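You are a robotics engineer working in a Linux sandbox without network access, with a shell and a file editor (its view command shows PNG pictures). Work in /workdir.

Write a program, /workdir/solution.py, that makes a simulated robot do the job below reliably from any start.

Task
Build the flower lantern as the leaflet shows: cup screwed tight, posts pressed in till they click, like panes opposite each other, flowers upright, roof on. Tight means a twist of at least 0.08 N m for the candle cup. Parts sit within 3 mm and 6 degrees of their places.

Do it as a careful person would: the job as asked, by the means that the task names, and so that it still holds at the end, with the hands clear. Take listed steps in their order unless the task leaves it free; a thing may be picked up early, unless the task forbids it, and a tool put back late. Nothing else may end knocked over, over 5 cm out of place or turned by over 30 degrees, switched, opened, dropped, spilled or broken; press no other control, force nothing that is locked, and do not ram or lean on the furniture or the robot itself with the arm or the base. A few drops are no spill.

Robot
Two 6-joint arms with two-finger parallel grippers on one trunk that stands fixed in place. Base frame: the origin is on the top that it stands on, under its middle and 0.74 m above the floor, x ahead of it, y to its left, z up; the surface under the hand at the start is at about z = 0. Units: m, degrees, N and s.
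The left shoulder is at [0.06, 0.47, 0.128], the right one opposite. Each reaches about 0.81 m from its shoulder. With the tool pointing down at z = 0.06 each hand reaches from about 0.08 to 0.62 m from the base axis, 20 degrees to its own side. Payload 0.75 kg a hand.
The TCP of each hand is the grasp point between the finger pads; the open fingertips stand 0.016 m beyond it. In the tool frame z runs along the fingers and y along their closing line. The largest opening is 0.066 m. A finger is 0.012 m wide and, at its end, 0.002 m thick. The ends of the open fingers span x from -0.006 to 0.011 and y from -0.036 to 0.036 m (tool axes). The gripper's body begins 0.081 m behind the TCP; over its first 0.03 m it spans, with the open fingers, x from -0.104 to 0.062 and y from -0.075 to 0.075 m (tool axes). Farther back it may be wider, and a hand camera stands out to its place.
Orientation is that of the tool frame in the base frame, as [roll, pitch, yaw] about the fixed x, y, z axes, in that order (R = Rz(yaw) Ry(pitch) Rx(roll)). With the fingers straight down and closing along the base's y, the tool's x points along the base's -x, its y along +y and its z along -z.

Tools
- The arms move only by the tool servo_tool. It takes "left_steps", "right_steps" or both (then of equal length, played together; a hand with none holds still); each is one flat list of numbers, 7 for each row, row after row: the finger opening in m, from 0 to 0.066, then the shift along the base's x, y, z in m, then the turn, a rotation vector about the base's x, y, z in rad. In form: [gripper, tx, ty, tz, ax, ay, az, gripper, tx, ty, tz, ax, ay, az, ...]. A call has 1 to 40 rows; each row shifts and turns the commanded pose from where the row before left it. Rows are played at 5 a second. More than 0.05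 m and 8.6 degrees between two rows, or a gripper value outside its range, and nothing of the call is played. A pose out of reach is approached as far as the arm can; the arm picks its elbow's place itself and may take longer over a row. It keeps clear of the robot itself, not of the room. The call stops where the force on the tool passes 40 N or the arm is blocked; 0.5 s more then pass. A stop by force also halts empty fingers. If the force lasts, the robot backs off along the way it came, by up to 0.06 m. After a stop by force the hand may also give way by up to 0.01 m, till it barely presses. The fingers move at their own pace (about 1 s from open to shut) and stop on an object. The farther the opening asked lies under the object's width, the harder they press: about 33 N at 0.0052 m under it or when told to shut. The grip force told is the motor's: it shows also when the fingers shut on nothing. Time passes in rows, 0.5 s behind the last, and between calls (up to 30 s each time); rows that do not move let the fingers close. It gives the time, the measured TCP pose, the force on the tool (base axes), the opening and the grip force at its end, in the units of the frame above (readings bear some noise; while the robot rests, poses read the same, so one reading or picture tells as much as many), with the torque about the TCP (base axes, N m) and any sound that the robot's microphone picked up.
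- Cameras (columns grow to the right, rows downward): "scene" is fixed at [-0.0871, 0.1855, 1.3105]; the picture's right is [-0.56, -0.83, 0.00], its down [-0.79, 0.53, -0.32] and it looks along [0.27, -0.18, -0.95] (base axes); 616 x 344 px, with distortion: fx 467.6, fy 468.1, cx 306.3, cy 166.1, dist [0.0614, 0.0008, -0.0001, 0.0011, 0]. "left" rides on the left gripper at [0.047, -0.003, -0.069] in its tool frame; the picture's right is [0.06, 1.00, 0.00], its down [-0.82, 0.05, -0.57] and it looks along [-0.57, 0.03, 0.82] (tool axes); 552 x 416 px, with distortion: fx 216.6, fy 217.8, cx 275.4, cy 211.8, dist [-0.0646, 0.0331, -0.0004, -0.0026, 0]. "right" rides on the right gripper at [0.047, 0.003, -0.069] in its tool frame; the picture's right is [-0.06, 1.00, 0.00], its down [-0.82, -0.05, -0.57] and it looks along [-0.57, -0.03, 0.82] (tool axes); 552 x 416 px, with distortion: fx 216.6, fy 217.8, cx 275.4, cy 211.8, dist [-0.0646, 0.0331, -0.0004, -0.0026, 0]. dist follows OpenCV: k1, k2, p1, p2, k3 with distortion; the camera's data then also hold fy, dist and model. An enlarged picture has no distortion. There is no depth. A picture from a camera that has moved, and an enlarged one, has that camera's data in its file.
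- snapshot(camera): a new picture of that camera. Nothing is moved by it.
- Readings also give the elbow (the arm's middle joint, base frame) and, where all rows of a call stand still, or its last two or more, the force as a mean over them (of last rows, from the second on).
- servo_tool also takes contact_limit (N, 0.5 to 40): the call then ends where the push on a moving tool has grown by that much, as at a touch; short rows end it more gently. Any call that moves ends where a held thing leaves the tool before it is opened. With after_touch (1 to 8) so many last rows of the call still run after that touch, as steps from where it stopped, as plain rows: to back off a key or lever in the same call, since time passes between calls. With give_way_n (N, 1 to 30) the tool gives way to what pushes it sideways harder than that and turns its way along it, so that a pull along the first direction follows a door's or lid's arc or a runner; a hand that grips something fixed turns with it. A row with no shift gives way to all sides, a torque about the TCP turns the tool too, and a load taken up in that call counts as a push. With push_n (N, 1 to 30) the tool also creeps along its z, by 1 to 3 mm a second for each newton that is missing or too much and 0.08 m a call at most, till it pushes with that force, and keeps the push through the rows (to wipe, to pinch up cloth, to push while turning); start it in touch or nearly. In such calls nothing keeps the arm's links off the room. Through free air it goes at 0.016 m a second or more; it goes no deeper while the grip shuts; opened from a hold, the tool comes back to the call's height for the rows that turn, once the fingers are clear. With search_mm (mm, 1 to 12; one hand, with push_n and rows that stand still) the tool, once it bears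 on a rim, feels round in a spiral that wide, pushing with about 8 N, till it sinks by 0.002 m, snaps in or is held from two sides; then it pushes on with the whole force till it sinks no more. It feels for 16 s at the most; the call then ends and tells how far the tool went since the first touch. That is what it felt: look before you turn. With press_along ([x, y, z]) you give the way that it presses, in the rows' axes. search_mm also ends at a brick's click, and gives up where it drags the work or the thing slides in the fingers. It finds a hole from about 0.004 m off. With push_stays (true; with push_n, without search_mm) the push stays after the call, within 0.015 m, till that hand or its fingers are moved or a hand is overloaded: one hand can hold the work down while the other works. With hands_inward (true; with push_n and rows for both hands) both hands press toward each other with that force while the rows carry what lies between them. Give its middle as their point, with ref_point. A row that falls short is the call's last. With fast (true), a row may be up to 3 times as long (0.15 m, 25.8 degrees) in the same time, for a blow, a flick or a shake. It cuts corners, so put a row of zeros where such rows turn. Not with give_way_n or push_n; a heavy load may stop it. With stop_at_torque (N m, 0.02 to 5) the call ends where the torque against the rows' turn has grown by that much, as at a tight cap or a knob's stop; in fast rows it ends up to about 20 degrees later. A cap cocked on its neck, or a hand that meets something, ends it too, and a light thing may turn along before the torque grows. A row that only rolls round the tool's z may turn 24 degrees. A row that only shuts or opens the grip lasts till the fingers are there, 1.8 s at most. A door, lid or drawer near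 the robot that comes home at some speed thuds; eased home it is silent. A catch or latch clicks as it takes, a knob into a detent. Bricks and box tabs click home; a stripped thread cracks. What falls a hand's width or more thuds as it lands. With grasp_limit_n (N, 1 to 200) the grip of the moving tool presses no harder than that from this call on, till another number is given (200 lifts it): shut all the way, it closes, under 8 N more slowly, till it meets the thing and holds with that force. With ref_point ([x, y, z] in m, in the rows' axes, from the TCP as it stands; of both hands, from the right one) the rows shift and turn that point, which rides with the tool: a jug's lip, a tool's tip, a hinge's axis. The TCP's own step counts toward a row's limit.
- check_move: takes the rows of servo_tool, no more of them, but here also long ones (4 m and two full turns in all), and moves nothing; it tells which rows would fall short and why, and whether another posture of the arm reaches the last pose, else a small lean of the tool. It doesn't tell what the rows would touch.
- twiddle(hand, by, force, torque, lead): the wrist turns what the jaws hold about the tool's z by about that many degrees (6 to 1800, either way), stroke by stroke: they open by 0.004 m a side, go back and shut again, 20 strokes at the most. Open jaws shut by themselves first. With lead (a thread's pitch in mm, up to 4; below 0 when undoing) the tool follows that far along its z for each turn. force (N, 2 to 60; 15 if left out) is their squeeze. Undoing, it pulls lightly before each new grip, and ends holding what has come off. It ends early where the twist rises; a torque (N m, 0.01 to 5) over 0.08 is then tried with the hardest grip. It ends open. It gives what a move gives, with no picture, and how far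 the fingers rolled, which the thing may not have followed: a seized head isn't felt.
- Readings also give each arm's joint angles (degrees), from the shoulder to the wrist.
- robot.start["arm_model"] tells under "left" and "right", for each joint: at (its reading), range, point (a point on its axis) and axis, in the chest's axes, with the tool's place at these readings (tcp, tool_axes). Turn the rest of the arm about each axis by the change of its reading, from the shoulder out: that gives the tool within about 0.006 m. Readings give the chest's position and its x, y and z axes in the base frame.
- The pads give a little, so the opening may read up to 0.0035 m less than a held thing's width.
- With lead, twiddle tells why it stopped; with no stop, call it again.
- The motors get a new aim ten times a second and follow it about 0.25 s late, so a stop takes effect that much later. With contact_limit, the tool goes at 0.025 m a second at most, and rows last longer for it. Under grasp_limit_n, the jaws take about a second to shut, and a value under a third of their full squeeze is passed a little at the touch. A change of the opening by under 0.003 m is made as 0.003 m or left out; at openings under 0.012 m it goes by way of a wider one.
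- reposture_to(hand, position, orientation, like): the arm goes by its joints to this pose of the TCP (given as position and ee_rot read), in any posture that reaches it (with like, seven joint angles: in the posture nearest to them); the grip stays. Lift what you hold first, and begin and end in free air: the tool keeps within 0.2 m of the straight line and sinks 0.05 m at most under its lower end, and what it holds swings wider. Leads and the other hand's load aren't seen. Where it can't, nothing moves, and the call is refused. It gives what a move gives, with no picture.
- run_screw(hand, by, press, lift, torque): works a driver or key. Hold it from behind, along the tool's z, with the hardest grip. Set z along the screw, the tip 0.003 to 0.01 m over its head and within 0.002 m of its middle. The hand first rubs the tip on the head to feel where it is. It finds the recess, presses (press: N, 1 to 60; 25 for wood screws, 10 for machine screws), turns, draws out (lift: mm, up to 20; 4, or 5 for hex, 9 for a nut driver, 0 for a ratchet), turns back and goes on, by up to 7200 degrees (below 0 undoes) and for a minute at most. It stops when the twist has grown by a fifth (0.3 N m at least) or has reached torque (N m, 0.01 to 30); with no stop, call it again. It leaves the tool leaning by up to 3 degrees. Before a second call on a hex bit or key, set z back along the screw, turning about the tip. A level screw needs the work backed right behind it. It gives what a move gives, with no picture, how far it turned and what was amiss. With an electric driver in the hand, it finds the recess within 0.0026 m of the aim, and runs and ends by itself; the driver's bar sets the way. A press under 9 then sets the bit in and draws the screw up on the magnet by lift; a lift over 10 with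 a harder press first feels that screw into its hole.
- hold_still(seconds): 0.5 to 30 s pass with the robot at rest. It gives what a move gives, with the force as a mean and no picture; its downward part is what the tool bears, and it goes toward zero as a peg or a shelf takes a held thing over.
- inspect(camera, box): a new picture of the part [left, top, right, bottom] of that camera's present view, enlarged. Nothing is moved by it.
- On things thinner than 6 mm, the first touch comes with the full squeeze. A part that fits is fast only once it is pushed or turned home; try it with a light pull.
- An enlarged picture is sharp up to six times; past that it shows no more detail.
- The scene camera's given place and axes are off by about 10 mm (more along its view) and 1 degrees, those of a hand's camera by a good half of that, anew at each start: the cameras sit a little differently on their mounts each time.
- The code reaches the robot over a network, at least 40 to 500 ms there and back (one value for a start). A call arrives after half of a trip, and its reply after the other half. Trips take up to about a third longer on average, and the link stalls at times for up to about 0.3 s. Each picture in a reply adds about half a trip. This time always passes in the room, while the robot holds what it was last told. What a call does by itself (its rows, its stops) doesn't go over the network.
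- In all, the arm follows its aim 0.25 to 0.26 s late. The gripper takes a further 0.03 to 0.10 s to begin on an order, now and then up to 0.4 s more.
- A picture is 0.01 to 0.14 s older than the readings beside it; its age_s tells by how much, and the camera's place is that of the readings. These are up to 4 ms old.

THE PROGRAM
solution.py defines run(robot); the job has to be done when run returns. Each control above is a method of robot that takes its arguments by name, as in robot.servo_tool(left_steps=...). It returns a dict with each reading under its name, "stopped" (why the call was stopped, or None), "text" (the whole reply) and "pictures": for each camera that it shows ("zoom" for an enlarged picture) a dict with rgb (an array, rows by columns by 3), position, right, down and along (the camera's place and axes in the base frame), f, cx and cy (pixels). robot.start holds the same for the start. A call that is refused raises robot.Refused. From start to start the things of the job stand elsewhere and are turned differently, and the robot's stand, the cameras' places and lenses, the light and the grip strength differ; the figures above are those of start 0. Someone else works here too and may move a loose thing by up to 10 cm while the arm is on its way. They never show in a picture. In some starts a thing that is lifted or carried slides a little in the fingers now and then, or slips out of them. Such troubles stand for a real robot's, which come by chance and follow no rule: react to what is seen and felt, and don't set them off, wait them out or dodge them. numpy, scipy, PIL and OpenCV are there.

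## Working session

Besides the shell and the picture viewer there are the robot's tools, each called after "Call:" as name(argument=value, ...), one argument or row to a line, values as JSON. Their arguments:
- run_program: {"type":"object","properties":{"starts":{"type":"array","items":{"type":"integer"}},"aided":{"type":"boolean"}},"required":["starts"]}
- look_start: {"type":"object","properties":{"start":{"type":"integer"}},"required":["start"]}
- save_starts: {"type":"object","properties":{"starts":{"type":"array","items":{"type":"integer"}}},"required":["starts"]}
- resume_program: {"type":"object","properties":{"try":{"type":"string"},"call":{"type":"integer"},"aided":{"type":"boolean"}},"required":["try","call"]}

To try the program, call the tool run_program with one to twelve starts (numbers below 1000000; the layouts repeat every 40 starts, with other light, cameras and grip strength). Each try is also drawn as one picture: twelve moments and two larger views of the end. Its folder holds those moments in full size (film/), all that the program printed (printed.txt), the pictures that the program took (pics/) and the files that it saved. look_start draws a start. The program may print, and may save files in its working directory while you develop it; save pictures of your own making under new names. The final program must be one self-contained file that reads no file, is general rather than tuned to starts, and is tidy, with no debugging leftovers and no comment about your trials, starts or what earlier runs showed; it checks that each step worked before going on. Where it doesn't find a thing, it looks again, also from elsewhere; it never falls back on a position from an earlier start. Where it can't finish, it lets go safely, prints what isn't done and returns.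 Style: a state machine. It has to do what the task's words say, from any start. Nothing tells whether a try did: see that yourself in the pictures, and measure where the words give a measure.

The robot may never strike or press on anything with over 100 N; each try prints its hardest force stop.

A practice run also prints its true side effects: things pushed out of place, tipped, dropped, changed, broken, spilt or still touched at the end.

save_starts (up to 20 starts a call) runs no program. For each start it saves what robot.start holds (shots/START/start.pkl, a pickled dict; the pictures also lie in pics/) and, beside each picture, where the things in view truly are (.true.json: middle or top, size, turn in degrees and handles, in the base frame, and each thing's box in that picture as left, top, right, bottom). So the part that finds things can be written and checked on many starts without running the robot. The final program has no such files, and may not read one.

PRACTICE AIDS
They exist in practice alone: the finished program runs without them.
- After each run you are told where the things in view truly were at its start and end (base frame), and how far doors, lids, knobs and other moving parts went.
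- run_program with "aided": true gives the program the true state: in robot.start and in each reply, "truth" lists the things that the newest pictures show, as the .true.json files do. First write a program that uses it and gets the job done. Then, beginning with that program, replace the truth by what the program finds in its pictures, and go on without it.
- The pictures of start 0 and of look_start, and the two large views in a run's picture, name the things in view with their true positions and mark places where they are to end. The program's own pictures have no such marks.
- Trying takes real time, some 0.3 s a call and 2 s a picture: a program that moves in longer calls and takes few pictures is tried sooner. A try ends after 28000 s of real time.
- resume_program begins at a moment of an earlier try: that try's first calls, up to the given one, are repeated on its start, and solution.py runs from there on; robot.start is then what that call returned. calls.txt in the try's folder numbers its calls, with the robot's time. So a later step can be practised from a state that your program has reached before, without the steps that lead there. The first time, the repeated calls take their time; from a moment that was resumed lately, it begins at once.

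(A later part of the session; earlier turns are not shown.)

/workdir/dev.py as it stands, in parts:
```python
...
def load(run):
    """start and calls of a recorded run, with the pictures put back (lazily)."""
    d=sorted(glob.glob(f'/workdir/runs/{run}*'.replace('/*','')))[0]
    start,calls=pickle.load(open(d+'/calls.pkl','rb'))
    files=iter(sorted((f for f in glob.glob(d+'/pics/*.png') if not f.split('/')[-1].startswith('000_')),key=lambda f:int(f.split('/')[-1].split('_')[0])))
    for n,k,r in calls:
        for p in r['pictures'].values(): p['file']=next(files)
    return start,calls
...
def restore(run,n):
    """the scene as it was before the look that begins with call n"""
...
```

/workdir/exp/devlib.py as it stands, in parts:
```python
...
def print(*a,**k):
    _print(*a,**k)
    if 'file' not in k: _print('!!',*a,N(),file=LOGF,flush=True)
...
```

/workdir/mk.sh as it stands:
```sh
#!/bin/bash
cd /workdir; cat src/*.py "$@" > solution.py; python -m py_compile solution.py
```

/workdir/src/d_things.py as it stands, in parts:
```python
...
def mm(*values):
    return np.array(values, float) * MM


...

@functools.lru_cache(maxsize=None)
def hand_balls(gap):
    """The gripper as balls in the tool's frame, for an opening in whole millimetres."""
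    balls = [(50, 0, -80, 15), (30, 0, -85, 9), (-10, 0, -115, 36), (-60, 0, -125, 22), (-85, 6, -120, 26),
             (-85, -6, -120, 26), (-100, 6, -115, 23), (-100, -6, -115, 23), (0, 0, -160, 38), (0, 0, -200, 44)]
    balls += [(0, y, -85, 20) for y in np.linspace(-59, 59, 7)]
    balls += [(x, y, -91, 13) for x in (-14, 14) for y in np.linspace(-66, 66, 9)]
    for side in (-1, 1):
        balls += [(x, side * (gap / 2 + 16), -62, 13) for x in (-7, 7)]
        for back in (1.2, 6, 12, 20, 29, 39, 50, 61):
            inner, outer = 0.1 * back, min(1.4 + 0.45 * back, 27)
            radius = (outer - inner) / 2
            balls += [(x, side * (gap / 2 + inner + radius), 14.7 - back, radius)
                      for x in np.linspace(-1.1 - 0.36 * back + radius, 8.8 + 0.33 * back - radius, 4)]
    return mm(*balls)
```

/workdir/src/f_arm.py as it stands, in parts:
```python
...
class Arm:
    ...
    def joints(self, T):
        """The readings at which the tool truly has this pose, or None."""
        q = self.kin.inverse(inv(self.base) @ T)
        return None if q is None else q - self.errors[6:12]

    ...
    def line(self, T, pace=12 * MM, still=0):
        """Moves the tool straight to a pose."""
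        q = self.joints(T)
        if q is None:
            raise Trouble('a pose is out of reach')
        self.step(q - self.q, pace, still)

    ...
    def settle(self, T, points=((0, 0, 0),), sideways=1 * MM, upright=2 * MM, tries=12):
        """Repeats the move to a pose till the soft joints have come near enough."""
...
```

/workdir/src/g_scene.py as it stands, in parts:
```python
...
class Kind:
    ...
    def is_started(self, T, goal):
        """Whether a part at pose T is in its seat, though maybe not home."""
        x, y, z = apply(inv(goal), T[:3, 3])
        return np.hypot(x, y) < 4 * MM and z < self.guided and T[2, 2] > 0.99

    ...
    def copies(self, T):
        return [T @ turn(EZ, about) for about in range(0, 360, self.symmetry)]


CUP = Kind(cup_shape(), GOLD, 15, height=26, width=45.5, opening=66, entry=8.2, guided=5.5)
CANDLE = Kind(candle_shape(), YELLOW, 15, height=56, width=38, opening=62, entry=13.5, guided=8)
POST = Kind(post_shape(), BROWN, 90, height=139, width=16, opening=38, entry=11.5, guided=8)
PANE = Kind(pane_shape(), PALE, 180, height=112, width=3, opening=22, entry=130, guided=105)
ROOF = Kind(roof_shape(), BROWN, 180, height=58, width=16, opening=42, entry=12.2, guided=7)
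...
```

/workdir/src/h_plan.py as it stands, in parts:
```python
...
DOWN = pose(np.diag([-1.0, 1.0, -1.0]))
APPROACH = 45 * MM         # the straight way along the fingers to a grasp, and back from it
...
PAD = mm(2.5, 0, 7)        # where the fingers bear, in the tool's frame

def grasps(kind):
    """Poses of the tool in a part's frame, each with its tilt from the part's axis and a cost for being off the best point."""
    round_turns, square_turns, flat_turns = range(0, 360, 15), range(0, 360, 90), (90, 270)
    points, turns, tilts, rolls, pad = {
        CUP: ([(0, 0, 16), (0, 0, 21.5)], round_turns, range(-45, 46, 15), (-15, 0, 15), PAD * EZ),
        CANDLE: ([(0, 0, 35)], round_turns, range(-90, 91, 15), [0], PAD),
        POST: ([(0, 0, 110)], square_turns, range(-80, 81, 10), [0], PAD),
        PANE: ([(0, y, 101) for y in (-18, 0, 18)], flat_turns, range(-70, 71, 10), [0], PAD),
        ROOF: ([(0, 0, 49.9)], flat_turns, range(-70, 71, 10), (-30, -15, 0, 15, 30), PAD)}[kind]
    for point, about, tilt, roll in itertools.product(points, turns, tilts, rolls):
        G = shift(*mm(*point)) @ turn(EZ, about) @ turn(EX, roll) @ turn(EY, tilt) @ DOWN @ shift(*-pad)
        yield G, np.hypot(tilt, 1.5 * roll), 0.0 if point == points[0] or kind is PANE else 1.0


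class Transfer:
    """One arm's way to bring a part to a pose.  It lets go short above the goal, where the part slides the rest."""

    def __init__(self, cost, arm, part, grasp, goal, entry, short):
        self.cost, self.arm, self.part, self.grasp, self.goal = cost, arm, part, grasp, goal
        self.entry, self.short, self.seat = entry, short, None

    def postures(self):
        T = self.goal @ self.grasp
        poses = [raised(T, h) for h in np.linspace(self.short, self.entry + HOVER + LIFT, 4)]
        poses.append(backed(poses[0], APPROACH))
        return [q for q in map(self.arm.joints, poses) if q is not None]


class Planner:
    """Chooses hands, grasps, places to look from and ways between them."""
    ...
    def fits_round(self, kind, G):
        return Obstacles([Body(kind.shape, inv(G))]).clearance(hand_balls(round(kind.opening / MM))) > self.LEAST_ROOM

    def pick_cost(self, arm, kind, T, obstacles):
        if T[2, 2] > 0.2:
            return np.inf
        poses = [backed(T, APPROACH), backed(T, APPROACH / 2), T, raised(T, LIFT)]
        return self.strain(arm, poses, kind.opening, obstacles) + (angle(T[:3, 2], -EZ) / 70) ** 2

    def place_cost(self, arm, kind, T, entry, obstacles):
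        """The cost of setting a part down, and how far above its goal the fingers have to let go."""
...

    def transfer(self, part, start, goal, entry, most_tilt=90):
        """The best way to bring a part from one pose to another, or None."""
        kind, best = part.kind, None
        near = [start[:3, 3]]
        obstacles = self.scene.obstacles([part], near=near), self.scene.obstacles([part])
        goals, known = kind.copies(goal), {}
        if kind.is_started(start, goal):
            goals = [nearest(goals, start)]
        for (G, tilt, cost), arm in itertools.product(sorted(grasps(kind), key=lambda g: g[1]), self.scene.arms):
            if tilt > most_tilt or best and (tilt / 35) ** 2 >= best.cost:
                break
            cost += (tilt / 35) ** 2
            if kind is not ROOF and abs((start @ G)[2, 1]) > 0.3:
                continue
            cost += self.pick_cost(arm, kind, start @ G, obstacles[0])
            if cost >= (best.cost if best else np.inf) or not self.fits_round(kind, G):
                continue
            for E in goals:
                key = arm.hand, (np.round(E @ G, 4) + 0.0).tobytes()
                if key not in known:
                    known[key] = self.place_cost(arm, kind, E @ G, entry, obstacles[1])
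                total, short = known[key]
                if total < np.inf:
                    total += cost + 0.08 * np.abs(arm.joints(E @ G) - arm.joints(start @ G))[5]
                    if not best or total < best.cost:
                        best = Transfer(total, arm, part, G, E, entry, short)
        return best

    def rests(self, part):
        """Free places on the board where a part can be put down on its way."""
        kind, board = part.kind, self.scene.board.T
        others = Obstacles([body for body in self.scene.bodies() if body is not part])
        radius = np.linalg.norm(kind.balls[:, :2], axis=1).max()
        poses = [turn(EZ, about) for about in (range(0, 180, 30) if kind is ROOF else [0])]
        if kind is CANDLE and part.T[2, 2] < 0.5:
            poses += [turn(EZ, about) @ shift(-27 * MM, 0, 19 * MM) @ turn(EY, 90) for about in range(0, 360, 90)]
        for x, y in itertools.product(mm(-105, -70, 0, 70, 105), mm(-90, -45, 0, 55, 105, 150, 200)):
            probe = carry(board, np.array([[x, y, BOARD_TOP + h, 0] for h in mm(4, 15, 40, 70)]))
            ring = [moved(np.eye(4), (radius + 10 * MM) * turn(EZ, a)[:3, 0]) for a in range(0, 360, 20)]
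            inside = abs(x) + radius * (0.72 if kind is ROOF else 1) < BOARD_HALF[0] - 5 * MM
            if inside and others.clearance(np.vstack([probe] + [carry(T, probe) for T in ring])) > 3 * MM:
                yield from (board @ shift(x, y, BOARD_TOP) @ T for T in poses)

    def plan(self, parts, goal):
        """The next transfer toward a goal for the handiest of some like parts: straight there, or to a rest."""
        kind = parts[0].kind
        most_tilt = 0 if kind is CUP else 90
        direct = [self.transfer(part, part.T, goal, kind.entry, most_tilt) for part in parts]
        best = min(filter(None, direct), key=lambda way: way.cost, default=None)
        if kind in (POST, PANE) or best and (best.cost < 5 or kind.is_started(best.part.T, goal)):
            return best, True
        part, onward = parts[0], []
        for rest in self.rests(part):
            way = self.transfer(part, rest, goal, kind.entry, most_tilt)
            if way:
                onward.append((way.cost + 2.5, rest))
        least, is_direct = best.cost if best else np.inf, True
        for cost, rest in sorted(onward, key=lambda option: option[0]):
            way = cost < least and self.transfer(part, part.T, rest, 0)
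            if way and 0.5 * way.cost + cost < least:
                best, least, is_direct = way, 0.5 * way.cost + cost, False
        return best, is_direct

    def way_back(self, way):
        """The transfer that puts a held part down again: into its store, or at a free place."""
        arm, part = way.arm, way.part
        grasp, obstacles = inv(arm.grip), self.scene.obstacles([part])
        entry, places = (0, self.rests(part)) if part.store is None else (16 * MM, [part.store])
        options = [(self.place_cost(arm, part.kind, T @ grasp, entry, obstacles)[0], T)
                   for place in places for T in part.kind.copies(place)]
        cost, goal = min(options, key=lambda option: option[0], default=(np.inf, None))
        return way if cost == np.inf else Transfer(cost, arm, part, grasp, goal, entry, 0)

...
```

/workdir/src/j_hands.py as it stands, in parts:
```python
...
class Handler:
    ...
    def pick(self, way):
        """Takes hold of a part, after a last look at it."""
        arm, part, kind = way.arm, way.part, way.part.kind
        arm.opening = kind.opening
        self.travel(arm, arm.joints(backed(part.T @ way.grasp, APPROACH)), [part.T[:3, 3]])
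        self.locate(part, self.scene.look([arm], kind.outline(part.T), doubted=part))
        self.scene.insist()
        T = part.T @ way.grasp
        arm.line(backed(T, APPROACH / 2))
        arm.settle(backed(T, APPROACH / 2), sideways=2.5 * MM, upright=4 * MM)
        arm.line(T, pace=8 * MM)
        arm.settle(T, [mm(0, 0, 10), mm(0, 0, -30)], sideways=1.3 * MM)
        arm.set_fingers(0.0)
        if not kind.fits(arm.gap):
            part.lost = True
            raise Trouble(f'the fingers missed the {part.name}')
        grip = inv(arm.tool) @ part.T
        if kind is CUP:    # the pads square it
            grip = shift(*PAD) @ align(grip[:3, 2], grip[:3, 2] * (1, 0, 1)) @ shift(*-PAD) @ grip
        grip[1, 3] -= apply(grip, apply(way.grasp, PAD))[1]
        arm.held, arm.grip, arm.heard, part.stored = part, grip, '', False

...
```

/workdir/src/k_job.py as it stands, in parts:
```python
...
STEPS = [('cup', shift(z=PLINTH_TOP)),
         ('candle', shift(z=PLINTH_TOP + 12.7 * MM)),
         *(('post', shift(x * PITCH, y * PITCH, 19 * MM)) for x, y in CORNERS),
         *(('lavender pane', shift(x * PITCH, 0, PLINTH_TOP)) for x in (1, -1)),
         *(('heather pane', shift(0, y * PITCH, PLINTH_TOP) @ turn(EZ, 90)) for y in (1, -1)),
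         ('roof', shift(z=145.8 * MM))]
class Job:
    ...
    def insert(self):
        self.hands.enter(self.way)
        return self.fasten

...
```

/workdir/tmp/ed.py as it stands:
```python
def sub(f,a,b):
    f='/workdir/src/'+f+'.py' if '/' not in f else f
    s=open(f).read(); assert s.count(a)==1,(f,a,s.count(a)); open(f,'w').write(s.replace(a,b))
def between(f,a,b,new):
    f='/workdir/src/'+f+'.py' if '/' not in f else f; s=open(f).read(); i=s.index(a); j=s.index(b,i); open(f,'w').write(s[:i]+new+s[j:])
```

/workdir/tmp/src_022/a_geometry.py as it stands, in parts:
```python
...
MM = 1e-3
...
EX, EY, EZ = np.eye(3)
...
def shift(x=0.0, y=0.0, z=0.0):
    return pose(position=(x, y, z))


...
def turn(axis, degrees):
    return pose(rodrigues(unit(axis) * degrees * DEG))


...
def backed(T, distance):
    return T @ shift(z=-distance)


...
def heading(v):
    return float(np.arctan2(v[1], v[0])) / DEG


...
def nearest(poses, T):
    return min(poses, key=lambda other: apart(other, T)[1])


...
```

```bash
cd /workdir && cat > tmp/e4.py <<'E'
from ed import *
between('h_plan',"def grasps(kind):","class Transfer:",'''@functools.lru_cache(maxsize=None)
def grasps(kind, step):
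    """Poses of the tool in a part's frame, about step degrees apart, each with its tilt from the part's axis and a cost.

    The most upright ones come first.
    """
    def up_to(most):
        return np.linspace(-most, most, 2 * round(most / step) + 1)

    round_turns, square_turns, flat_turns = range(0, 360, step), range(0, 360, 90), (90, 270)
    points, turns, tilts, rolls, pad = {
        CUP: ([(0, 0, 16), (0, 0, 21.5)], round_turns, up_to(45), up_to(20), PAD * EZ),
        CANDLE: ([(0, 0, 35)], round_turns, up_to(90), [0], PAD),
        POST: ([(0, 0, 110)], square_turns, range(-80, 81, 10), [0], PAD),
        PANE: ([(0, y, 101) for y in (-18, 0, 18)], flat_turns, range(-70, 71, 10), [0], PAD),
        ROOF: ([(0, 0, 49.9)], flat_turns, range(-70, 71, 10), up_to(30), PAD)}[kind]
    found = []
    for point, about, tilt, roll in itertools.product(points, turns, tilts, rolls):
        G = shift(*mm(*point)) @ turn(EZ, about) @ turn(EX, roll) @ turn(EY, tilt) @ DOWN @ shift(*-pad)
        found.append((G, np.hypot(tilt, 1.5 * roll), 0.0 if point == points[0] or kind is PANE else 1.0))
    return sorted(found, key=lambda grasp: grasp[1])


''')
between('h_plan',"    def transfer(self, part, start, goal, entry","    def rests(self",'''    def picks(self, part, start, most_tilt=90, step=15):
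        """The ways to take a part at a pose, as cost, arm and grasp, with a cost that no later one falls below."""
        kind, obstacles = part.kind, self.scene.obstacles([part], near=[start[:3, 3]])
        for (G, tilt, cost), arm in itertools.product(grasps(kind, step), self.scene.arms):
            if tilt <= most_tilt and (kind is ROOF or abs((start @ G)[2, 1]) < 0.3):
                least = (tilt / 35) ** 2
                cost += least + self.pick_cost(arm, kind, start @ G, obstacles)
                if cost < np.inf and self.fits_round(kind, G):
                    yield cost, arm, G, least

    def transfer(self, part, start, goal, entry, picks):
        """The best way to bring a part from one pose to another by one of some picks, or None."""
        kind, obstacles, best = part.kind, self.scene.obstacles([part]), None
        goals, known = kind.copies(goal), {}
        if kind.is_started(start, goal):
            goals = [nearest(goals, start)]
        for cost, arm, G, least in picks:
            if best and least >= best.cost:
                break
            for E in goals if not best or cost < best.cost else ():
                key = arm.hand, (np.round(E @ G, 4) + 0.0).tobytes()
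                if key not in known:
                    known[key] = self.place_cost(arm, kind, E @ G, entry, obstacles)
                total, short = known[key]
                if total < np.inf:
                    total += cost + 0.08 * np.abs(arm.joints(E @ G) - arm.joints(start @ G))[5]
                    if not best or total < best.cost:
                        best = Transfer(total, arm, part, G, E, entry, short)
        return best

''')
between('h_plan',"    def plan(self, parts, goal):","    def way_back(self",'''    def plan(self, parts, goal):
        """The next transfer toward a goal for the handiest of some like parts: straight there, or to a rest."""
        part, kind = parts[0], parts[0].kind

        def to_goal(part, start):
            return self.transfer(part, start, goal, kind.entry, self.picks(part, start, 0 if kind is CUP else 90))

        best = min(filter(None, (to_goal(like, like.T) for like in parts)), key=lambda way: way.cost, default=None)
        if kind in (POST, PANE) or best and (best.cost < 5 or kind.is_started(best.part.T, goal)):
            return best, True
        onward = [(way.cost + 2.5, rest) for rest in self.rests(part) for way in [to_goal(part, rest)] if way]
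        picks = list(self.picks(part, part.T)) or list(self.picks(part, part.T, step=5))
        least, is_direct = best.cost if best else np.inf, True
        for cost, rest in sorted(onward, key=lambda option: option[0]):
            way = cost < least and self.transfer(part, part.T, rest, 0, picks)
            if way and 0.5 * way.cost + cost < least:
                best, least, is_direct = way, 0.5 * way.cost + cost, False
        return best, is_direct

''')
sub('j_hands',"""        arm.line(backed(T, APPROACH / 2))
        arm.settle(backed(T, APPROACH / 2), sideways=2.5 * MM, upright=4 * MM)
        arm.line(T, pace=8 * MM)
""","""        for share in (0.7, 0.45, 0.2):
            arm.line(backed(T, share * APPROACH))
            arm.settle(backed(T, share * APPROACH), sideways=2.5 * MM, upright=4 * MM, tries=4)
        arm.line(T, pace=8 * MM)
""")
E
cd tmp && python e4.py && cd .. && cat > tmp/pl21.py <<'E'
import sys,time; sys.path.insert(0,'/workdir')
from dev import *
for run,n in(('022_start21',72),('022_start21',84),('020_start21',None)):
    S=pickle.load(open(f'runs/{run}/states.pkl','rb')); k=max(k for k in S if k<n) if n else sorted(S)[2]
    sc,_=restore(run,k+1); cup=sc.parts[-1]; sc.leaflets=[]; t=time.time()
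    pl=Planner(sc); w,d=pl.plan([cup],sc.lantern.T@STEPS[0][1]); print(w and (w.cost,heading((cup.T@w.grasp)[:3,0])),d,time.time()-t,len(list(pl.picks(cup,cup.T,step=5))))
E
export OMP_NUM_THREADS=1; python tmp/pl21.py & python tmp/plan1.py 11 2 6 9 12 16 21 22 32; wait
```

```text
2 [ 0.34 -0.04] 8 l0>r0 l75(5) l30 l20 l10 l0 r30 r10 r30 r10 l20 4
6 [ 0.36 -0.1 ] -4 l15>r0 l45 r50 l40 l30 l20 r10 r10 r20 r10 r25 5
9 [ 0.32 -0.12] 0 l0>r0 r90(7)>r30 r40 l40 l30 l20 r10 r0 r10 r0 r20 13
12 [0.36 0.05] 0 l0 l90(9)>l30 l20 l10 l0 l0 r40^24 r30 l30 r40 l10 8
16 [ 0.31 -0.06] -4 l15>r0 l60(5)>r0 l40 l20 l20 l0 r10 r10 r30 r10 l25 10
(np.float64(5.249921602659249), 167.54702609537824) False 10.149562120437622 4
(np.float64(4.659290154575924), 165.61619819355616) False 8.637901544570923 6
(np.float64(5.285671576778704), -20.400482443698362) False 9.011821985244751 3
21 [0.36 0.11] 2 l25(6)>l0 l0 l10 l0 l0 l0 l30 r40^8 l10 r60^16(5) l0 13
22 [ 0.32 -0.05] 0 r0 l75(6)>l30 l30 l20 l10 l0 r20 r10 r30 r10 l25 9
32 [0.36 0.1 ] 0 l0 l0 l10 l0 l0 l0 l30 r40^8 l20 r60^16(5) l10 1
```

```bash
cd /workdir && cat > tmp/e5.py <<'E'
from ed import *
sub('h_plan',"        return np.linspace(-most, most, 2 * round(most / step) + 1)\n","        return range(-(most // step) * step, most + 1, step)\n")
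E
cd tmp && python e5.py && cd .. && ./mk.sh exp/devlib.py && python -m pyflakes solution.py 2>/dev/null | head; OMP_NUM_THREADS=1 python tmp/plan1.py 2 6 21
```

```text
6 [ 0.36 -0.1 ] -4 l15>r0 l45 4
21 [0.36 0.11] 2 l25(6)>l0 l0 11
```

Call:
run_program(
  starts=[18,21,5,7,13,15,19,20,23,24,26,27],
)

```text
start 18: the program ran to its end; ended at 1446 s after 902 calls; force stops 0; side effects: none; picture: runs/023_start18/film.png
truly, at the start (base frame, m): lantern plinth middle [0.374, -0.03, 0.025], turned -91.0 degrees; beeswax candle middle [0.186, 0.186, 0.032], turned -145.0 degrees; lavender pane middle [0.432, -0.186, 0.067], turned -91.0 degrees; heather pane middle [0.43, -0.311, 0.067], turned -91.0 degrees; heather pane middle [0.312, -0.184, 0.067], turned -91.0 degrees; lavender pane middle [0.31, -0.309, 0.067], turned -91.0 degrees; lantern roof middle [0.432, 0.149, 0.04], turned -91.0 degrees; candle cup middle [0.31, 0.127, 0.024], turned -152.0 degrees; grooved post middle [0.295, 0.276, 0.081], turned -91.0 degrees; grooved post middle [0.355, 0.275, 0.081], turned -91.0 degrees; grooved post middle [0.415, 0.275, 0.081], turned -91.0 degrees; grooved post middle [0.474, 0.274, 0.081], turned -91.0 degrees; flower lantern work board middle [0.374, -0.03, 0.014], turned -91.0 degrees; purple square bead middle [0.303, 0.4, 0.024], turned -42.0 degrees; flower lantern leaflet middle [0.632, -0.05, 0.133], turned -90.0 degrees; pink fluted bead middle [0.433, 0.4, 0.023], turned -90.0 degrees
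truly, at the end (base frame, m): lantern plinth middle [0.376, -0.029, 0.025], turned -91.0 degrees; beeswax candle middle [0.377, -0.029, 0.075], turned -130.0 degrees; lavender pane middle [0.424, -0.029, 0.087], turned -91.0 degrees; heather pane middle [0.376, 0.019, 0.087], turned 179.0 degrees; heather pane middle [0.375, -0.077, 0.087], turned -1.0 degrees; lavender pane middle [0.327, -0.029, 0.087], turned -91.0 degrees; lantern roof middle [0.376, -0.029, 0.175], turned -91.0 degrees; grooved post middle [0.327, -0.076, 0.089], turned -92.0 degrees; grooved post middle [0.424, 0.019, 0.089], turned -91.0 degrees; grooved post middle [0.328, 0.02, 0.089], turned -92.0 degrees; grooved post middle [0.423, -0.077, 0.089], turned -92.0 degrees; purple square bead middle [0.303, 0.4, 0.024], turned -42.0 degrees; green ball bead middle [0.293, 0.5, 0.029], turned -90.0 degrees; pink fluted bead middle [0.433, 0.4, 0.023], turned -90.0 degrees; blue cone bead middle [0.433, 0.5, 0.025], turned -90.0 degrees; candle dish middle [0.363, 0.63, 0.026], turned -90.0 degrees
The cup is in place.
The candle is in place.
The post is in place.
The post is in place.
The post is in place.
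The post is in place.
The lavender pane is in place.
The lavender pane is in place.
The heather pane is in place.
The heather pane is in place.
The roof is in place.
The lantern is built.

start 21: the program ran to its end; ended at 1612 s after 899 calls; force stops 0; side effects: none; picture: runs/023_start21/film.png
truly, at the start (base frame, m): lantern plinth middle [0.357, 0.11, 0.025], turned -88.0 degrees; beeswax candle middle [0.225, 0.182, 0.043], turned 79.0 degrees; lavender pane middle [0.421, -0.044, 0.067], turned -88.0 degrees; heather pane middle [0.425, -0.169, 0.067], turned -88.0 degrees; heather pane middle [0.302, -0.047, 0.067], turned -88.0 degrees; lavender pane middle [0.305, -0.172, 0.067], turned -88.0 degrees; lantern roof middle [0.427, 0.31, 0.04], turned 74.0 degrees; candle cup middle [0.201, 0.459, 0.018], turned -124.0 degrees; grooved post middle [0.264, 0.412, 0.081], turned -88.0 degrees; grooved post middle [0.324, 0.414, 0.081], turned -88.0 degrees; grooved post middle [0.384, 0.416, 0.081], turned -88.0 degrees; grooved post middle [0.444, 0.417, 0.081], turned -88.0 degrees; purple square bead middle [0.303, 0.55, 0.024], turned -42.0 degrees; pink fluted bead middle [0.433, 0.55, 0.023], turned -90.0 degrees; flower lantern work board middle [0.357, 0.11, 0.014], turned -88.0 degrees; green ball bead middle [0.293, 0.65, 0.029], turned -90.0 degrees
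truly, at the end (base frame, m): lantern plinth middle [0.358, 0.108, 0.025], turned -89.0 degrees; beeswax candle middle [0.358, 0.108, 0.075], turned 94.0 degrees; lavender pane middle [0.406, 0.109, 0.087], turned -89.0 degrees; heather pane middle [0.358, 0.156, 0.087], turned 1.0 degrees; lavender pane middle [0.31, 0.107, 0.087], turned -89.0 degrees; lantern roof middle [0.358, 0.109, 0.175], turned 91.0 degrees; candle cup middle [0.358, 0.108, 0.044], turned 121.0 degrees; grooved post middle [0.407, 0.062, 0.089], turned -89.0 degrees; grooved post middle [0.405, 0.157, 0.089], turned -89.0 degrees; grooved post middle [0.309, 0.155, 0.089], turned -90.0 degrees; grooved post middle [0.311, 0.059, 0.089], turned -179.0 degrees; purple square bead middle [0.303, 0.55, 0.024], turned -42.0 degrees; pink fluted bead middle [0.433, 0.55, 0.023], turned -90.0 degrees; flower lantern work board middle [0.358, 0.109, 0.014], turned -88.0 degrees; green ball bead middle [0.293, 0.65, 0.029], turned -90.0 degrees
The cup is in place.
The candle is in place.
The post is in place.
The post is in place.
The post is in place.
The post is in place.
The lavender pane is in place.
The lavender pane is in place.
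The heather pane is in place.
The heather pane is in place.
The roof is in place.
The lantern is built.

start 5: the program ran to its end; ended at 1323 s after 788 calls; force stops 0; side effects: none; picture: runs/023_start5/film.png
truly, at the start (base frame, m): lantern plinth middle [0.313, 0.0, 0.025], turned -90.0 degrees; beeswax candle middle [0.507, 0.24, 0.032], turned 97.0 degrees; lavender pane middle [0.373, -0.155, 0.067], turned -90.0 degrees; heather pane middle [0.373, -0.28, 0.067], turned -90.0 degrees; heather pane middle [0.253, -0.155, 0.067], turned -90.0 degrees; lavender pane middle [0.253, -0.28, 0.067], turned -90.0 degrees; lantern roof middle [0.368, 0.18, 0.04], turned -90.0 degrees; candle cup middle [0.13, 0.15, 0.013], turned 117.0 degrees; grooved post middle [0.228, 0.305, 0.081], turned -90.0 degrees; grooved post middle [0.288, 0.305, 0.081], turned -90.0 degrees; grooved post middle [0.348, 0.305, 0.081], turned -90.0 degrees; grooved post middle [0.408, 0.305, 0.081], turned -90.0 degrees; flower lantern work board middle [0.313, 0.0, 0.014], turned -90.0 degrees; flower lantern leaflet middle [0.576, -0.017, 0.133], turned -92.0 degrees; purple square bead middle [0.253, 0.45, 0.024], turned -42.0 degrees; pink fluted bead middle [0.383, 0.45, 0.023], turned -90.0 degrees
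truly, at the end (base frame, m): lantern plinth middle [0.315, -0.003, 0.025], turned -91.0 degrees; beeswax candle middle [0.316, -0.003, 0.075], turned 67.0 degrees; lavender pane middle [0.363, -0.003, 0.087], turned -91.0 degrees; heather pane middle [0.314, -0.05, 0.087], turned -1.0 degrees; heather pane middle [0.316, 0.045, 0.087], turned -1.0 degrees; lavender pane middle [0.267, -0.002, 0.087], turned -91.0 degrees; lantern roof middle [0.315, -0.003, 0.175], turned -91.0 degrees; candle cup middle [0.315, -0.003, 0.044], turned 120.0 degrees; grooved post middle [0.362, -0.052, 0.089], turned -91.0 degrees; grooved post middle [0.266, -0.05, 0.089], turned -92.0 degrees; grooved post middle [0.364, 0.044, 0.089], turned -92.0 degrees; grooved post middle [0.268, 0.046, 0.089], turned -91.0 degrees; purple square bead middle [0.253, 0.45, 0.024], turned -42.0 degrees; pink fluted bead middle [0.383, 0.45, 0.023], turned -90.0 degrees; green ball bead middle [0.243, 0.55, 0.029], turned -90.0 degrees; blue cone bead middle [0.383, 0.55, 0.025], turned -90.0 degrees
The cup is in place.
The candle is in place.
The post is in place.
The post is in place.
The post is in place.
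The post is in place.
The lavender pane is in place.
The lavender pane is in place.
The heather pane is in place.
The heather pane is in place.
The roof is in place.
The lantern is built.

start 7: the program ran to its end; ended at 1379 s after 921 calls; force stops 0; side effects: none; picture: runs/023_start7/film.png
truly, at the start (base frame, m): lantern plinth middle [0.363, -0.05, 0.025], turned -90.0 degrees; beeswax candle middle [0.155, 0.188, 0.032], turned -97.0 degrees; lavender pane middle [0.423, -0.205, 0.067], turned -90.0 degrees; heather pane middle [0.423, -0.33, 0.067], turned -90.0 degrees; heather pane middle [0.303, -0.205, 0.067], turned -90.0 degrees; lavender pane middle [0.303, -0.33, 0.067], turned -90.0 degrees; lantern roof middle [0.395, 0.156, 0.04], turned -178.0 degrees; candle cup middle [0.245, 0.025, 0.024], turned 77.0 degrees; grooved post middle [0.278, 0.255, 0.081], turned -90.0 degrees; grooved post middle [0.338, 0.255, 0.081], turned -90.0 degrees; grooved post middle [0.398, 0.255, 0.081], turned -90.0 degrees; grooved post middle [0.458, 0.255, 0.081], turned -90.0 degrees; flower lantern work board middle [0.363, -0.05, 0.014], turned -90.0 degrees; flower lantern leaflet middle [0.623, -0.119, 0.133], turned -92.0 degrees; purple square bead middle [0.303, 0.4, 0.024], turned -42.0 degrees; pink fluted bead middle [0.433, 0.4, 0.023], turned -90.0 degrees
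truly, at the end (base frame, m): lantern plinth middle [0.366, -0.049, 0.025], turned -91.0 degrees; beeswax candle middle [0.366, -0.05, 0.075], turned -85.0 degrees; lavender pane middle [0.413, -0.05, 0.087], turned -91.0 degrees; heather pane middle [0.367, -0.001, 0.087], turned -1.0 degrees; heather pane middle [0.365, -0.097, 0.087], turned -1.0 degrees; lavender pane middle [0.318, -0.048, 0.087], turned -91.0 degrees; lantern roof middle [0.366, -0.049, 0.175], turned -91.0 degrees; candle cup middle [0.366, -0.049, 0.044], turned 61.0 degrees; grooved post middle [0.412, -0.098, 0.089], turned -92.0 degrees; grooved post middle [0.316, -0.096, 0.089], turned -92.0 degrees; grooved post middle [0.415, -0.003, 0.089], turned -92.0 degrees; grooved post middle [0.319, 0.0, 0.089], turned -92.0 degrees; purple square bead middle [0.303, 0.4, 0.024], turned -42.0 degrees; green ball bead middle [0.293, 0.5, 0.029], turned -90.0 degrees; pink fluted bead middle [0.433, 0.4, 0.023], turned -90.0 degrees; blue cone bead middle [0.433, 0.5, 0.025], turned -90.0 degrees
The cup is in place.
The candle is in place.
The post is in place.
The post is in place.
The post is in place.
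The post is in place.
The lavender pane is in place.
The lavender pane is in place.
The heather pane is in place.
The heather pane is in place.
The roof is in place.
The lantern is built.

start 13: the program ran to its end; ended at 1577 s after 871 calls; force stops 0; side effects: none; picture: runs/023_start13/film.png
truly, at the start (base frame, m): lantern plinth middle [0.324, 0.024, 0.025], turned -92.0 degrees; beeswax candle middle [0.269, 0.282, 0.043], turned 150.0 degrees; lavender pane middle [0.379, -0.132, 0.067], turned -92.0 degrees; heather pane middle [0.376, -0.257, 0.067], turned -92.0 degrees; heather pane middle [0.259, -0.129, 0.067], turned -92.0 degrees; lavender pane middle [0.256, -0.254, 0.067], turned -92.0 degrees; lantern roof middle [0.384, 0.203, 0.04], turned -92.0 degrees; candle cup middle [0.542, 0.302, 0.013], turned -28.0 degrees; grooved post middle [0.248, 0.332, 0.081], turned -92.0 degrees; grooved post middle [0.308, 0.33, 0.081], turned -92.0 degrees; grooved post middle [0.368, 0.328, 0.081], turned -92.0 degrees; flower lantern work board middle [0.324, 0.024, 0.014], turned -92.0 degrees; flower lantern leaflet middle [0.611, -0.102, 0.133], turned -87.0 degrees; purple square bead middle [0.303, 0.45, 0.024], turned -42.0 degrees; pink fluted bead middle [0.433, 0.45, 0.023], turned -90.0 degrees
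truly, at the end (base frame, m): lantern plinth middle [0.325, 0.022, 0.025], turned -92.0 degrees; beeswax candle middle [0.325, 0.021, 0.075], turned 133.0 degrees; lavender pane middle [0.373, 0.021, 0.087], turned -92.0 degrees; heather pane middle [0.324, -0.026, 0.087], turned -2.0 degrees; heather pane middle [0.327, 0.07, 0.087], turned -2.0 degrees; lavender pane middle [0.277, 0.023, 0.087], turned -92.0 degrees; lantern roof middle [0.325, 0.022, 0.175], turned -92.0 degrees; candle cup middle [0.325, 0.022, 0.044], turned -71.0 degrees; grooved post middle [0.371, -0.027, 0.089], turned -92.0 degrees; grooved post middle [0.275, -0.024, 0.089], turned -92.0 degrees; grooved post middle [0.375, 0.068, 0.089], turned -92.0 degrees; grooved post middle [0.279, 0.072, 0.089], turned -92.0 degrees; purple square bead middle [0.303, 0.45, 0.024], turned -42.0 degrees; green ball bead middle [0.293, 0.55, 0.029], turned -90.0 degrees; pink fluted bead middle [0.433, 0.45, 0.023], turned -90.0 degrees; blue cone bead middle [0.433, 0.55, 0.025], turned -90.0 degrees
Setback in "carry": stopped in row 8 (left hand): the held thing left the tool; the commanded pose is now the measured one
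The cup is in place.
The candle is in place.
The post is in place.
The post is in place.
The post is in place.
The post is in place.
The lavender pane is in place.
The lavender pane is in place.
The heather pane is in place.
The heather pane is in place.
The roof is in place.
The lantern is built.

start 15: the program ran to its end; ended at 1341 s after 861 calls; force stops 0; side effects: none; picture: runs/023_start15/film.png
truly, at the start (base frame, m): lantern plinth middle [0.319, 0.012, 0.025], turned -89.0 degrees; beeswax candle middle [0.078, 0.137, 0.032], turned -35.0 degrees; lavender pane middle [0.381, -0.142, 0.067], turned -89.0 degrees; heather pane middle [0.383, -0.267, 0.067], turned -89.0 degrees; heather pane middle [0.261, -0.144, 0.067], turned -89.0 degrees; lavender pane middle [0.263, -0.269, 0.067], turned -89.0 degrees; lantern roof middle [0.352, 0.212, 0.04], turned 89.0 degrees; candle cup middle [0.237, 0.141, 0.024], turned -89.0 degrees; grooved post middle [0.23, 0.315, 0.081], turned -89.0 degrees; grooved post middle [0.29, 0.316, 0.081], turned -89.0 degrees; grooved post middle [0.35, 0.317, 0.081], turned -89.0 degrees; grooved post middle [0.41, 0.318, 0.081], turned -89.0 degrees; flower lantern work board middle [0.319, 0.012, 0.014], turned -89.0 degrees; flower lantern leaflet middle [0.576, -0.003, 0.133], turned -90.0 degrees; pink fluted bead middle [0.383, 0.45, 0.023], turned -90.0 degrees; purple square bead middle [0.253, 0.45, 0.024], turned -42.0 degrees
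truly, at the end (base frame, m): lantern plinth middle [0.32, 0.01, 0.025], turned -89.0 degrees; beeswax candle middle [0.321, 0.01, 0.075], turned -3.0 degrees; lavender pane middle [0.368, 0.011, 0.087], turned -89.0 degrees; heather pane middle [0.321, -0.038, 0.087], turned 1.0 degrees; heather pane middle [0.32, 0.058, 0.087], turned 1.0 degrees; lavender pane middle [0.272, 0.009, 0.087], turned -89.0 degrees; lantern roof middle [0.32, 0.011, 0.175], turned 91.0 degrees; candle cup middle [0.32, 0.01, 0.044], turned -102.0 degrees; grooved post middle [0.273, -0.039, 0.089], turned -89.0 degrees; grooved post middle [0.369, -0.037, 0.089], turned -89.0 degrees; grooved post middle [0.367, 0.059, 0.089], turned -90.0 degrees; grooved post middle [0.271, 0.057, 0.089], turned -90.0 degrees; purple square bead middle [0.253, 0.45, 0.024], turned -42.0 degrees; green ball bead middle [0.243, 0.55, 0.029], turned -90.0 degrees; pink fluted bead middle [0.383, 0.45, 0.023], turned -90.0 degrees; blue cone bead middle [0.383, 0.55, 0.025], turned -90.0 degrees
The cup is in place.
Setback in "choose": the candle is not where it was
The candle is in place.
The post is in place.
The post is in place.
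The post is in place.
The post is in place.
The lavender pane is in place.
The lavender pane is in place.
The heather pane is in place.
The heather pane is in place.
The roof is in place.
The lantern is built.

start 19: the program ran to its end; ended at 1438 s after 855 calls; force stops 0; side effects: none; picture: runs/023_start19/film.png
truly, at the start (base frame, m): lantern plinth middle [0.321, -0.059, 0.025], turned -90.0 degrees; beeswax candle middle [0.248, 0.09, 0.043], turned 30.0 degrees; lavender pane middle [0.381, -0.214, 0.067], turned -90.0 degrees; heather pane middle [0.38, -0.339, 0.067], turned -90.0 degrees; heather pane middle [0.261, -0.214, 0.067], turned -90.0 degrees; lavender pane middle [0.26, -0.339, 0.067], turned -90.0 degrees; lantern roof middle [0.36, 0.134, 0.04], turned -180.0 degrees; candle cup middle [0.129, 0.163, 0.013], turned -133.0 degrees; grooved post middle [0.237, 0.246, 0.081], turned -90.0 degrees; grooved post middle [0.297, 0.246, 0.081], turned -90.0 degrees; grooved post middle [0.357, 0.246, 0.081], turned -90.0 degrees; grooved post middle [0.417, 0.246, 0.081], turned -90.0 degrees; flower lantern work board middle [0.321, -0.059, 0.014], turned -90.0 degrees; flower lantern leaflet middle [0.575, -0.046, 0.133], turned -90.0 degrees; pink fluted bead middle [0.383, 0.4, 0.023], turned -90.0 degrees; purple square bead middle [0.253, 0.4, 0.024], turned -42.0 degrees
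truly, at the end (base frame, m): lantern plinth middle [0.322, -0.059, 0.025], turned -90.0 degrees; beeswax candle middle [0.322, -0.058, 0.075], turned 13.0 degrees; lavender pane middle [0.37, -0.059, 0.087], turned -90.0 degrees; heather pane middle [0.323, -0.01, 0.087], turned 0.0 degrees; heather pane middle [0.322, -0.107, 0.087], turned 0.0 degrees; lavender pane middle [0.274, -0.058, 0.087], turned -90.0 degrees; lantern roof middle [0.322, -0.059, 0.175], turned 90.0 degrees; grooved post middle [0.274, -0.106, 0.089], turned -91.0 degrees; grooved post middle [0.37, -0.107, 0.089], turned -90.0 degrees; grooved post middle [0.37, -0.011, 0.089], turned -90.0 degrees; grooved post middle [0.274, -0.01, 0.089], turned -90.0 degrees; purple square bead middle [0.253, 0.4, 0.024], turned -42.0 degrees; green ball bead middle [0.243, 0.5, 0.029], turned -90.0 degrees; pink fluted bead middle [0.383, 0.4, 0.023], turned -90.0 degrees; blue cone bead middle [0.383, 0.5, 0.025], turned -90.0 degrees; candle dish middle [0.313, 0.63, 0.026], turned -90.0 degrees
The cup is in place.
The candle is in place.
The post is in place.
The post is in place.
The post is in place.
The post is in place.
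The lavender pane is in place.
The lavender pane is in place.
The heather pane is in place.
The heather pane is in place.
The roof is in place.
The lantern is built.

start 20: the program ran to its end; ended at 1564 s after 839 calls; force stops 0; side effects: none; picture: runs/023_start20/film.png
truly, at the start (base frame, m): lantern plinth middle [0.313, 0.0, 0.025], turned -90.0 degrees; beeswax candle middle [0.057, 0.135, 0.032], turned -146.0 degrees; lavender pane middle [0.373, -0.155, 0.067], turned -90.0 degrees; heather pane middle [0.373, -0.28, 0.067], turned -90.0 degrees; heather pane middle [0.253, -0.155, 0.067], turned -90.0 degrees; lavender pane middle [0.253, -0.28, 0.067], turned -90.0 degrees; lantern roof middle [0.369, 0.203, 0.04], turned -165.0 degrees; candle cup middle [0.135, 0.288, 0.013], turned 95.0 degrees; grooved post middle [0.228, 0.305, 0.081], turned -90.0 degrees; grooved post middle [0.288, 0.305, 0.081], turned -90.0 degrees; grooved post middle [0.348, 0.305, 0.081], turned -90.0 degrees; grooved post middle [0.408, 0.305, 0.081], turned -90.0 degrees; flower lantern work board middle [0.313, 0.0, 0.014], turned -90.0 degrees; flower lantern leaflet middle [0.582, 0.0, 0.133], turned -90.0 degrees; purple square bead middle [0.253, 0.45, 0.024], turned -42.0 degrees; pink fluted bead middle [0.383, 0.45, 0.023], turned -90.0 degrees
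truly, at the end (base frame, m): lantern plinth middle [0.312, 0.001, 0.025], turned -89.0 degrees; beeswax candle middle [0.312, 0.0, 0.075], turned -116.0 degrees; lavender pane middle [0.36, 0.002, 0.087], turned -89.0 degrees; heather pane middle [0.313, -0.047, 0.087], turned 1.0 degrees; heather pane middle [0.312, 0.049, 0.087], turned 1.0 degrees; lavender pane middle [0.265, 0.001, 0.087], turned -89.0 degrees; lantern roof middle [0.313, 0.001, 0.175], turned -89.0 degrees; candle cup middle [0.312, 0.001, 0.044], turned 108.0 degrees; grooved post middle [0.361, -0.046, 0.089], turned -90.0 degrees; grooved post middle [0.265, -0.047, 0.089], turned -89.0 degrees; grooved post middle [0.36, 0.05, 0.089], turned -90.0 degrees; grooved post middle [0.264, 0.049, 0.089], turned -89.0 degrees; purple square bead middle [0.253, 0.45, 0.024], turned -42.0 degrees; pink fluted bead middle [0.383, 0.45, 0.023], turned -90.0 degrees; green ball bead middle [0.243, 0.55, 0.029], turned -90.0 degrees; blue cone bead middle [0.383, 0.55, 0.025], turned -90.0 degrees
Setback in "fetch": the cup is not where it was
The cup is in place.
The candle is in place.
The post is in place.
The post is in place.
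The post is in place.
The post is in place.
The lavender pane is in place.
The lavender pane is in place.
The heather pane is in place.
The heather pane is in place.
The roof is in place.
The lantern is built.

start 23: the program ran to its end; ended at 1335 s after 833 calls; force stops 0; side effects: none; picture: runs/023_start23/film.png
truly, at the start (base frame, m): lantern plinth middle [0.312, -0.048, 0.025], turned -88.0 degrees; beeswax candle middle [0.048, 0.225, 0.032], turned -59.0 degrees; lavender pane middle [0.377, -0.201, 0.067], turned -88.0 degrees; heather pane middle [0.381, -0.326, 0.067], turned -88.0 degrees; heather pane middle [0.257, -0.205, 0.067], turned -88.0 degrees; lavender pane middle [0.261, -0.33, 0.067], turned -88.0 degrees; lantern roof middle [0.361, 0.134, 0.04], turned -88.0 degrees; candle cup middle [0.177, 0.188, 0.024], turned -152.0 degrees; grooved post middle [0.217, 0.254, 0.081], turned -88.0 degrees; grooved post middle [0.277, 0.256, 0.081], turned -88.0 degrees; grooved post middle [0.337, 0.258, 0.081], turned -88.0 degrees; grooved post middle [0.397, 0.26, 0.081], turned -88.0 degrees; flower lantern work board middle [0.312, -0.048, 0.014], turned -88.0 degrees; flower lantern leaflet middle [0.58, 0.028, 0.133], turned -89.0 degrees; pink fluted bead middle [0.383, 0.45, 0.023], turned -90.0 degrees; purple square bead middle [0.253, 0.45, 0.024], turned -42.0 degrees
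truly, at the end (base frame, m): lantern plinth middle [0.314, -0.045, 0.025], turned -88.0 degrees; beeswax candle middle [0.315, -0.046, 0.075], turned -69.0 degrees; lavender pane middle [0.362, -0.043, 0.087], turned -88.0 degrees; heather pane middle [0.313, 0.002, 0.087], turned 2.0 degrees; heather pane middle [0.315, -0.093, 0.087], turned 2.0 degrees; lavender pane middle [0.266, -0.046, 0.087], turned -88.0 degrees; lantern roof middle [0.314, -0.046, 0.175], turned -88.0 degrees; candle cup middle [0.314, -0.045, 0.044], turned -176.0 degrees; grooved post middle [0.268, -0.095, 0.089], turned -88.0 degrees; grooved post middle [0.364, -0.092, 0.089], turned -89.0 degrees; grooved post middle [0.361, 0.004, 0.089], turned -88.0 degrees; grooved post middle [0.265, 0.001, 0.089], turned -89.0 degrees; purple square bead middle [0.253, 0.45, 0.024], turned -42.0 degrees; pink fluted bead middle [0.383, 0.45, 0.023], turned -90.0 degrees; green ball bead middle [0.243, 0.55, 0.029], turned -90.0 degrees; blue cone bead middle [0.383, 0.55, 0.025], turned -90.0 degrees
The cup is in place.
The candle is in place.
The post is in place.
The post is in place.
The post is in place.
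The post is in place.
The lavender pane is in place.
The lavender pane is in place.
The heather pane is in place.
The heather pane is in place.
The roof is in place.
The lantern is built.

start 24: the program ran to its end; ended at 1388 s after 944 calls; force stops 0; side effects: none; picture: runs/023_start24/film.png
truly, at the start (base frame, m): lantern plinth middle [0.326, -0.007, 0.025], turned -89.0 degrees; beeswax candle middle [0.195, 0.208, 0.043], turned 81.0 degrees; lavender pane middle [0.388, -0.161, 0.067], turned -89.0 degrees; heather pane middle [0.39, -0.286, 0.067], turned -89.0 degrees; heather pane middle [0.268, -0.163, 0.067], turned -89.0 degrees; lavender pane middle [0.27, -0.288, 0.067], turned -89.0 degrees; lantern roof middle [0.379, 0.174, 0.04], turned -89.0 degrees; candle cup middle [0.138, 0.098, 0.013], turned 101.0 degrees; grooved post middle [0.238, 0.297, 0.081], turned -89.0 degrees; grooved post middle [0.298, 0.298, 0.081], turned -89.0 degrees; grooved post middle [0.358, 0.298, 0.081], turned -89.0 degrees; grooved post middle [0.418, 0.299, 0.081], turned -89.0 degrees; flower lantern work board middle [0.326, -0.007, 0.014], turned -89.0 degrees; flower lantern leaflet middle [0.582, 0.0, 0.133], turned -90.0 degrees; pink fluted bead middle [0.383, 0.45, 0.023], turned -90.0 degrees; purple square bead middle [0.253, 0.45, 0.024], turned -42.0 degrees
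truly, at the end (base frame, m): lantern plinth middle [0.327, -0.008, 0.025], turned -90.0 degrees; beeswax candle middle [0.327, -0.009, 0.075], turned 82.0 degrees; lavender pane middle [0.375, -0.007, 0.087], turned -90.0 degrees; heather pane middle [0.326, 0.04, 0.087], turned -180.0 degrees; heather pane middle [0.328, -0.056, 0.087], turned 0.0 degrees; lavender pane middle [0.279, -0.008, 0.087], turned -90.0 degrees; lantern roof middle [0.327, -0.007, 0.175], turned -90.0 degrees; grooved post middle [0.279, -0.056, 0.089], turned -90.0 degrees; grooved post middle [0.375, -0.055, 0.089], turned -90.0 degrees; grooved post middle [0.375, 0.041, 0.089], turned -89.0 degrees; grooved post middle [0.279, 0.04, 0.089], turned -90.0 degrees; purple square bead middle [0.253, 0.45, 0.024], turned -42.0 degrees; pink fluted bead middle [0.383, 0.45, 0.023], turned -90.0 degrees; green ball bead middle [0.243, 0.55, 0.029], turned -90.0 degrees; candle dish middle [0.313, 0.68, 0.026], turned -90.0 degrees
The cup is in place.
The candle is in place.
The post is in place.
The post is in place.
The post is in place.
The post is in place.
The lavender pane is in place.
The lavender pane is in place.
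The heather pane is in place.
The heather pane is in place.
The roof is in place.
The lantern is built.

start 26: the program ran to its end; ended at 1810 s after 965 calls; force stops 0; side effects: none; picture: runs/023_start26/film.png
truly, at the start (base frame, m): lantern plinth middle [0.296, -0.068, 0.025], turned -88.0 degrees; beeswax candle middle [0.17, 0.004, 0.043], turned -176.0 degrees; lavender pane middle [0.362, -0.221, 0.067], turned -88.0 degrees; heather pane middle [0.367, -0.346, 0.067], turned -88.0 degrees; heather pane middle [0.242, -0.225, 0.067], turned -88.0 degrees; lavender pane middle [0.247, -0.35, 0.067], turned -88.0 degrees; lantern roof middle [0.317, 0.084, 0.04], turned 2.0 degrees; candle cup middle [0.123, 0.282, 0.013], turned 153.0 degrees; grooved post middle [0.2, 0.234, 0.081], turned -88.0 degrees; grooved post middle [0.26, 0.236, 0.081], turned -88.0 degrees; grooved post middle [0.32, 0.238, 0.081], turned -88.0 degrees; grooved post middle [0.38, 0.24, 0.081], turned -88.0 degrees; flower lantern leaflet middle [0.571, -0.178, 0.133], turned -91.0 degrees; flower lantern work board middle [0.296, -0.068, 0.014], turned -88.0 degrees; purple square bead middle [0.253, 0.35, 0.024], turned -42.0 degrees; pink fluted bead middle [0.383, 0.35, 0.023], turned -90.0 degrees
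truly, at the end (base frame, m): lantern plinth middle [0.298, -0.063, 0.025], turned -88.0 degrees; beeswax candle middle [0.298, -0.064, 0.075], turned 171.0 degrees; lavender pane middle [0.347, -0.062, 0.087], turned -88.0 degrees; heather pane middle [0.297, -0.015, 0.087], turned 2.0 degrees; heather pane middle [0.3, -0.111, 0.087], turned 2.0 degrees; lavender pane middle [0.25, -0.065, 0.087], turned -88.0 degrees; lantern roof middle [0.298, -0.063, 0.175], turned -88.0 degrees; grooved post middle [0.252, -0.113, 0.089], turned -89.0 degrees; grooved post middle [0.348, -0.11, 0.089], turned -88.0 degrees; grooved post middle [0.345, -0.014, 0.089], turned -88.0 degrees; grooved post middle [0.249, -0.017, 0.089], turned -88.0 degrees; purple square bead middle [0.253, 0.35, 0.024], turned -42.0 degrees; green ball bead middle [0.243, 0.45, 0.029], turned -90.0 degrees; pink fluted bead middle [0.383, 0.35, 0.023], turned -90.0 degrees; blue cone bead middle [0.383, 0.45, 0.025], turned -90.0 degrees; candle dish middle [0.313, 0.58, 0.026], turned -90.0 degrees
Setback in "choose": the cup is not where it was
Setback in "fetch": the roof is not where it was
The cup is in place.
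The candle is in place.
The post is in place.
The post is in place.
The post is in place.
The post is in place.
The lavender pane is in place.
The lavender pane is in place.
The heather pane is in place.
The heather pane is in place.
The roof is in place.
The lantern is built.

start 27: the program ran to its end; ended at 1217 s after 786 calls; force stops 0; side effects: none; picture: runs/023_start27/film.png
truly, at the start (base frame, m): lantern plinth middle [0.307, 0.004, 0.025], turned -89.0 degrees; beeswax candle middle [0.199, 0.147, 0.043], turned 1.0 degrees; lavender pane middle [0.369, -0.151, 0.067], turned -89.0 degrees; heather pane middle [0.371, -0.276, 0.067], turned -89.0 degrees; heather pane middle [0.249, -0.152, 0.067], turned -89.0 degrees; lavender pane middle [0.251, -0.277, 0.067], turned -89.0 degrees; lantern roof middle [0.347, 0.209, 0.04], turned 174.0 degrees; candle cup middle [0.136, 0.151, 0.013], turned 24.0 degrees; grooved post middle [0.218, 0.307, 0.081], turned -89.0 degrees; grooved post middle [0.278, 0.308, 0.081], turned -89.0 degrees; grooved post middle [0.338, 0.309, 0.081], turned -89.0 degrees; grooved post middle [0.398, 0.31, 0.081], turned -89.0 degrees; flower lantern work board middle [0.307, 0.004, 0.014], turned -89.0 degrees; flower lantern leaflet middle [0.574, -0.037, 0.133], turned -93.0 degrees; purple square bead middle [0.253, 0.45, 0.024], turned -42.0 degrees; pink fluted bead middle [0.383, 0.45, 0.023], turned -90.0 degrees
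truly, at the end (base frame, m): lantern plinth middle [0.307, 0.004, 0.025], turned -89.0 degrees; beeswax candle middle [0.307, 0.003, 0.075], turned 2.0 degrees; lavender pane middle [0.355, 0.005, 0.087], turned -89.0 degrees; heather pane middle [0.309, -0.044, 0.087], turned 1.0 degrees; heather pane middle [0.306, 0.052, 0.087], turned 2.0 degrees; lavender pane middle [0.259, 0.002, 0.087], turned -89.0 degrees; lantern roof middle [0.308, 0.004, 0.175], turned 91.0 degrees; candle cup middle [0.307, 0.004, 0.044], turned 24.0 degrees; grooved post middle [0.26, -0.046, 0.089], turned -89.0 degrees; grooved post middle [0.356, -0.043, 0.089], turned -89.0 degrees; grooved post middle [0.354, 0.053, 0.089], turned -89.0 degrees; grooved post middle [0.258, 0.05, 0.089], turned -89.0 degrees; purple square bead middle [0.253, 0.45, 0.024], turned -42.0 degrees; pink fluted bead middle [0.383, 0.45, 0.023], turned -90.0 degrees; green ball bead middle [0.243, 0.55, 0.029], turned -90.0 degrees; blue cone bead middle [0.383, 0.55, 0.025], turned -90.0 degrees
The cup is in place.
The candle is in place.
The post is in place.
The post is in place.
The post is in place.
The post is in place.
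The lavender pane is in place.
The lavender pane is in place.
The heather pane is in place.
The heather pane is in place.
The roof is in place.
The lantern is built.
```

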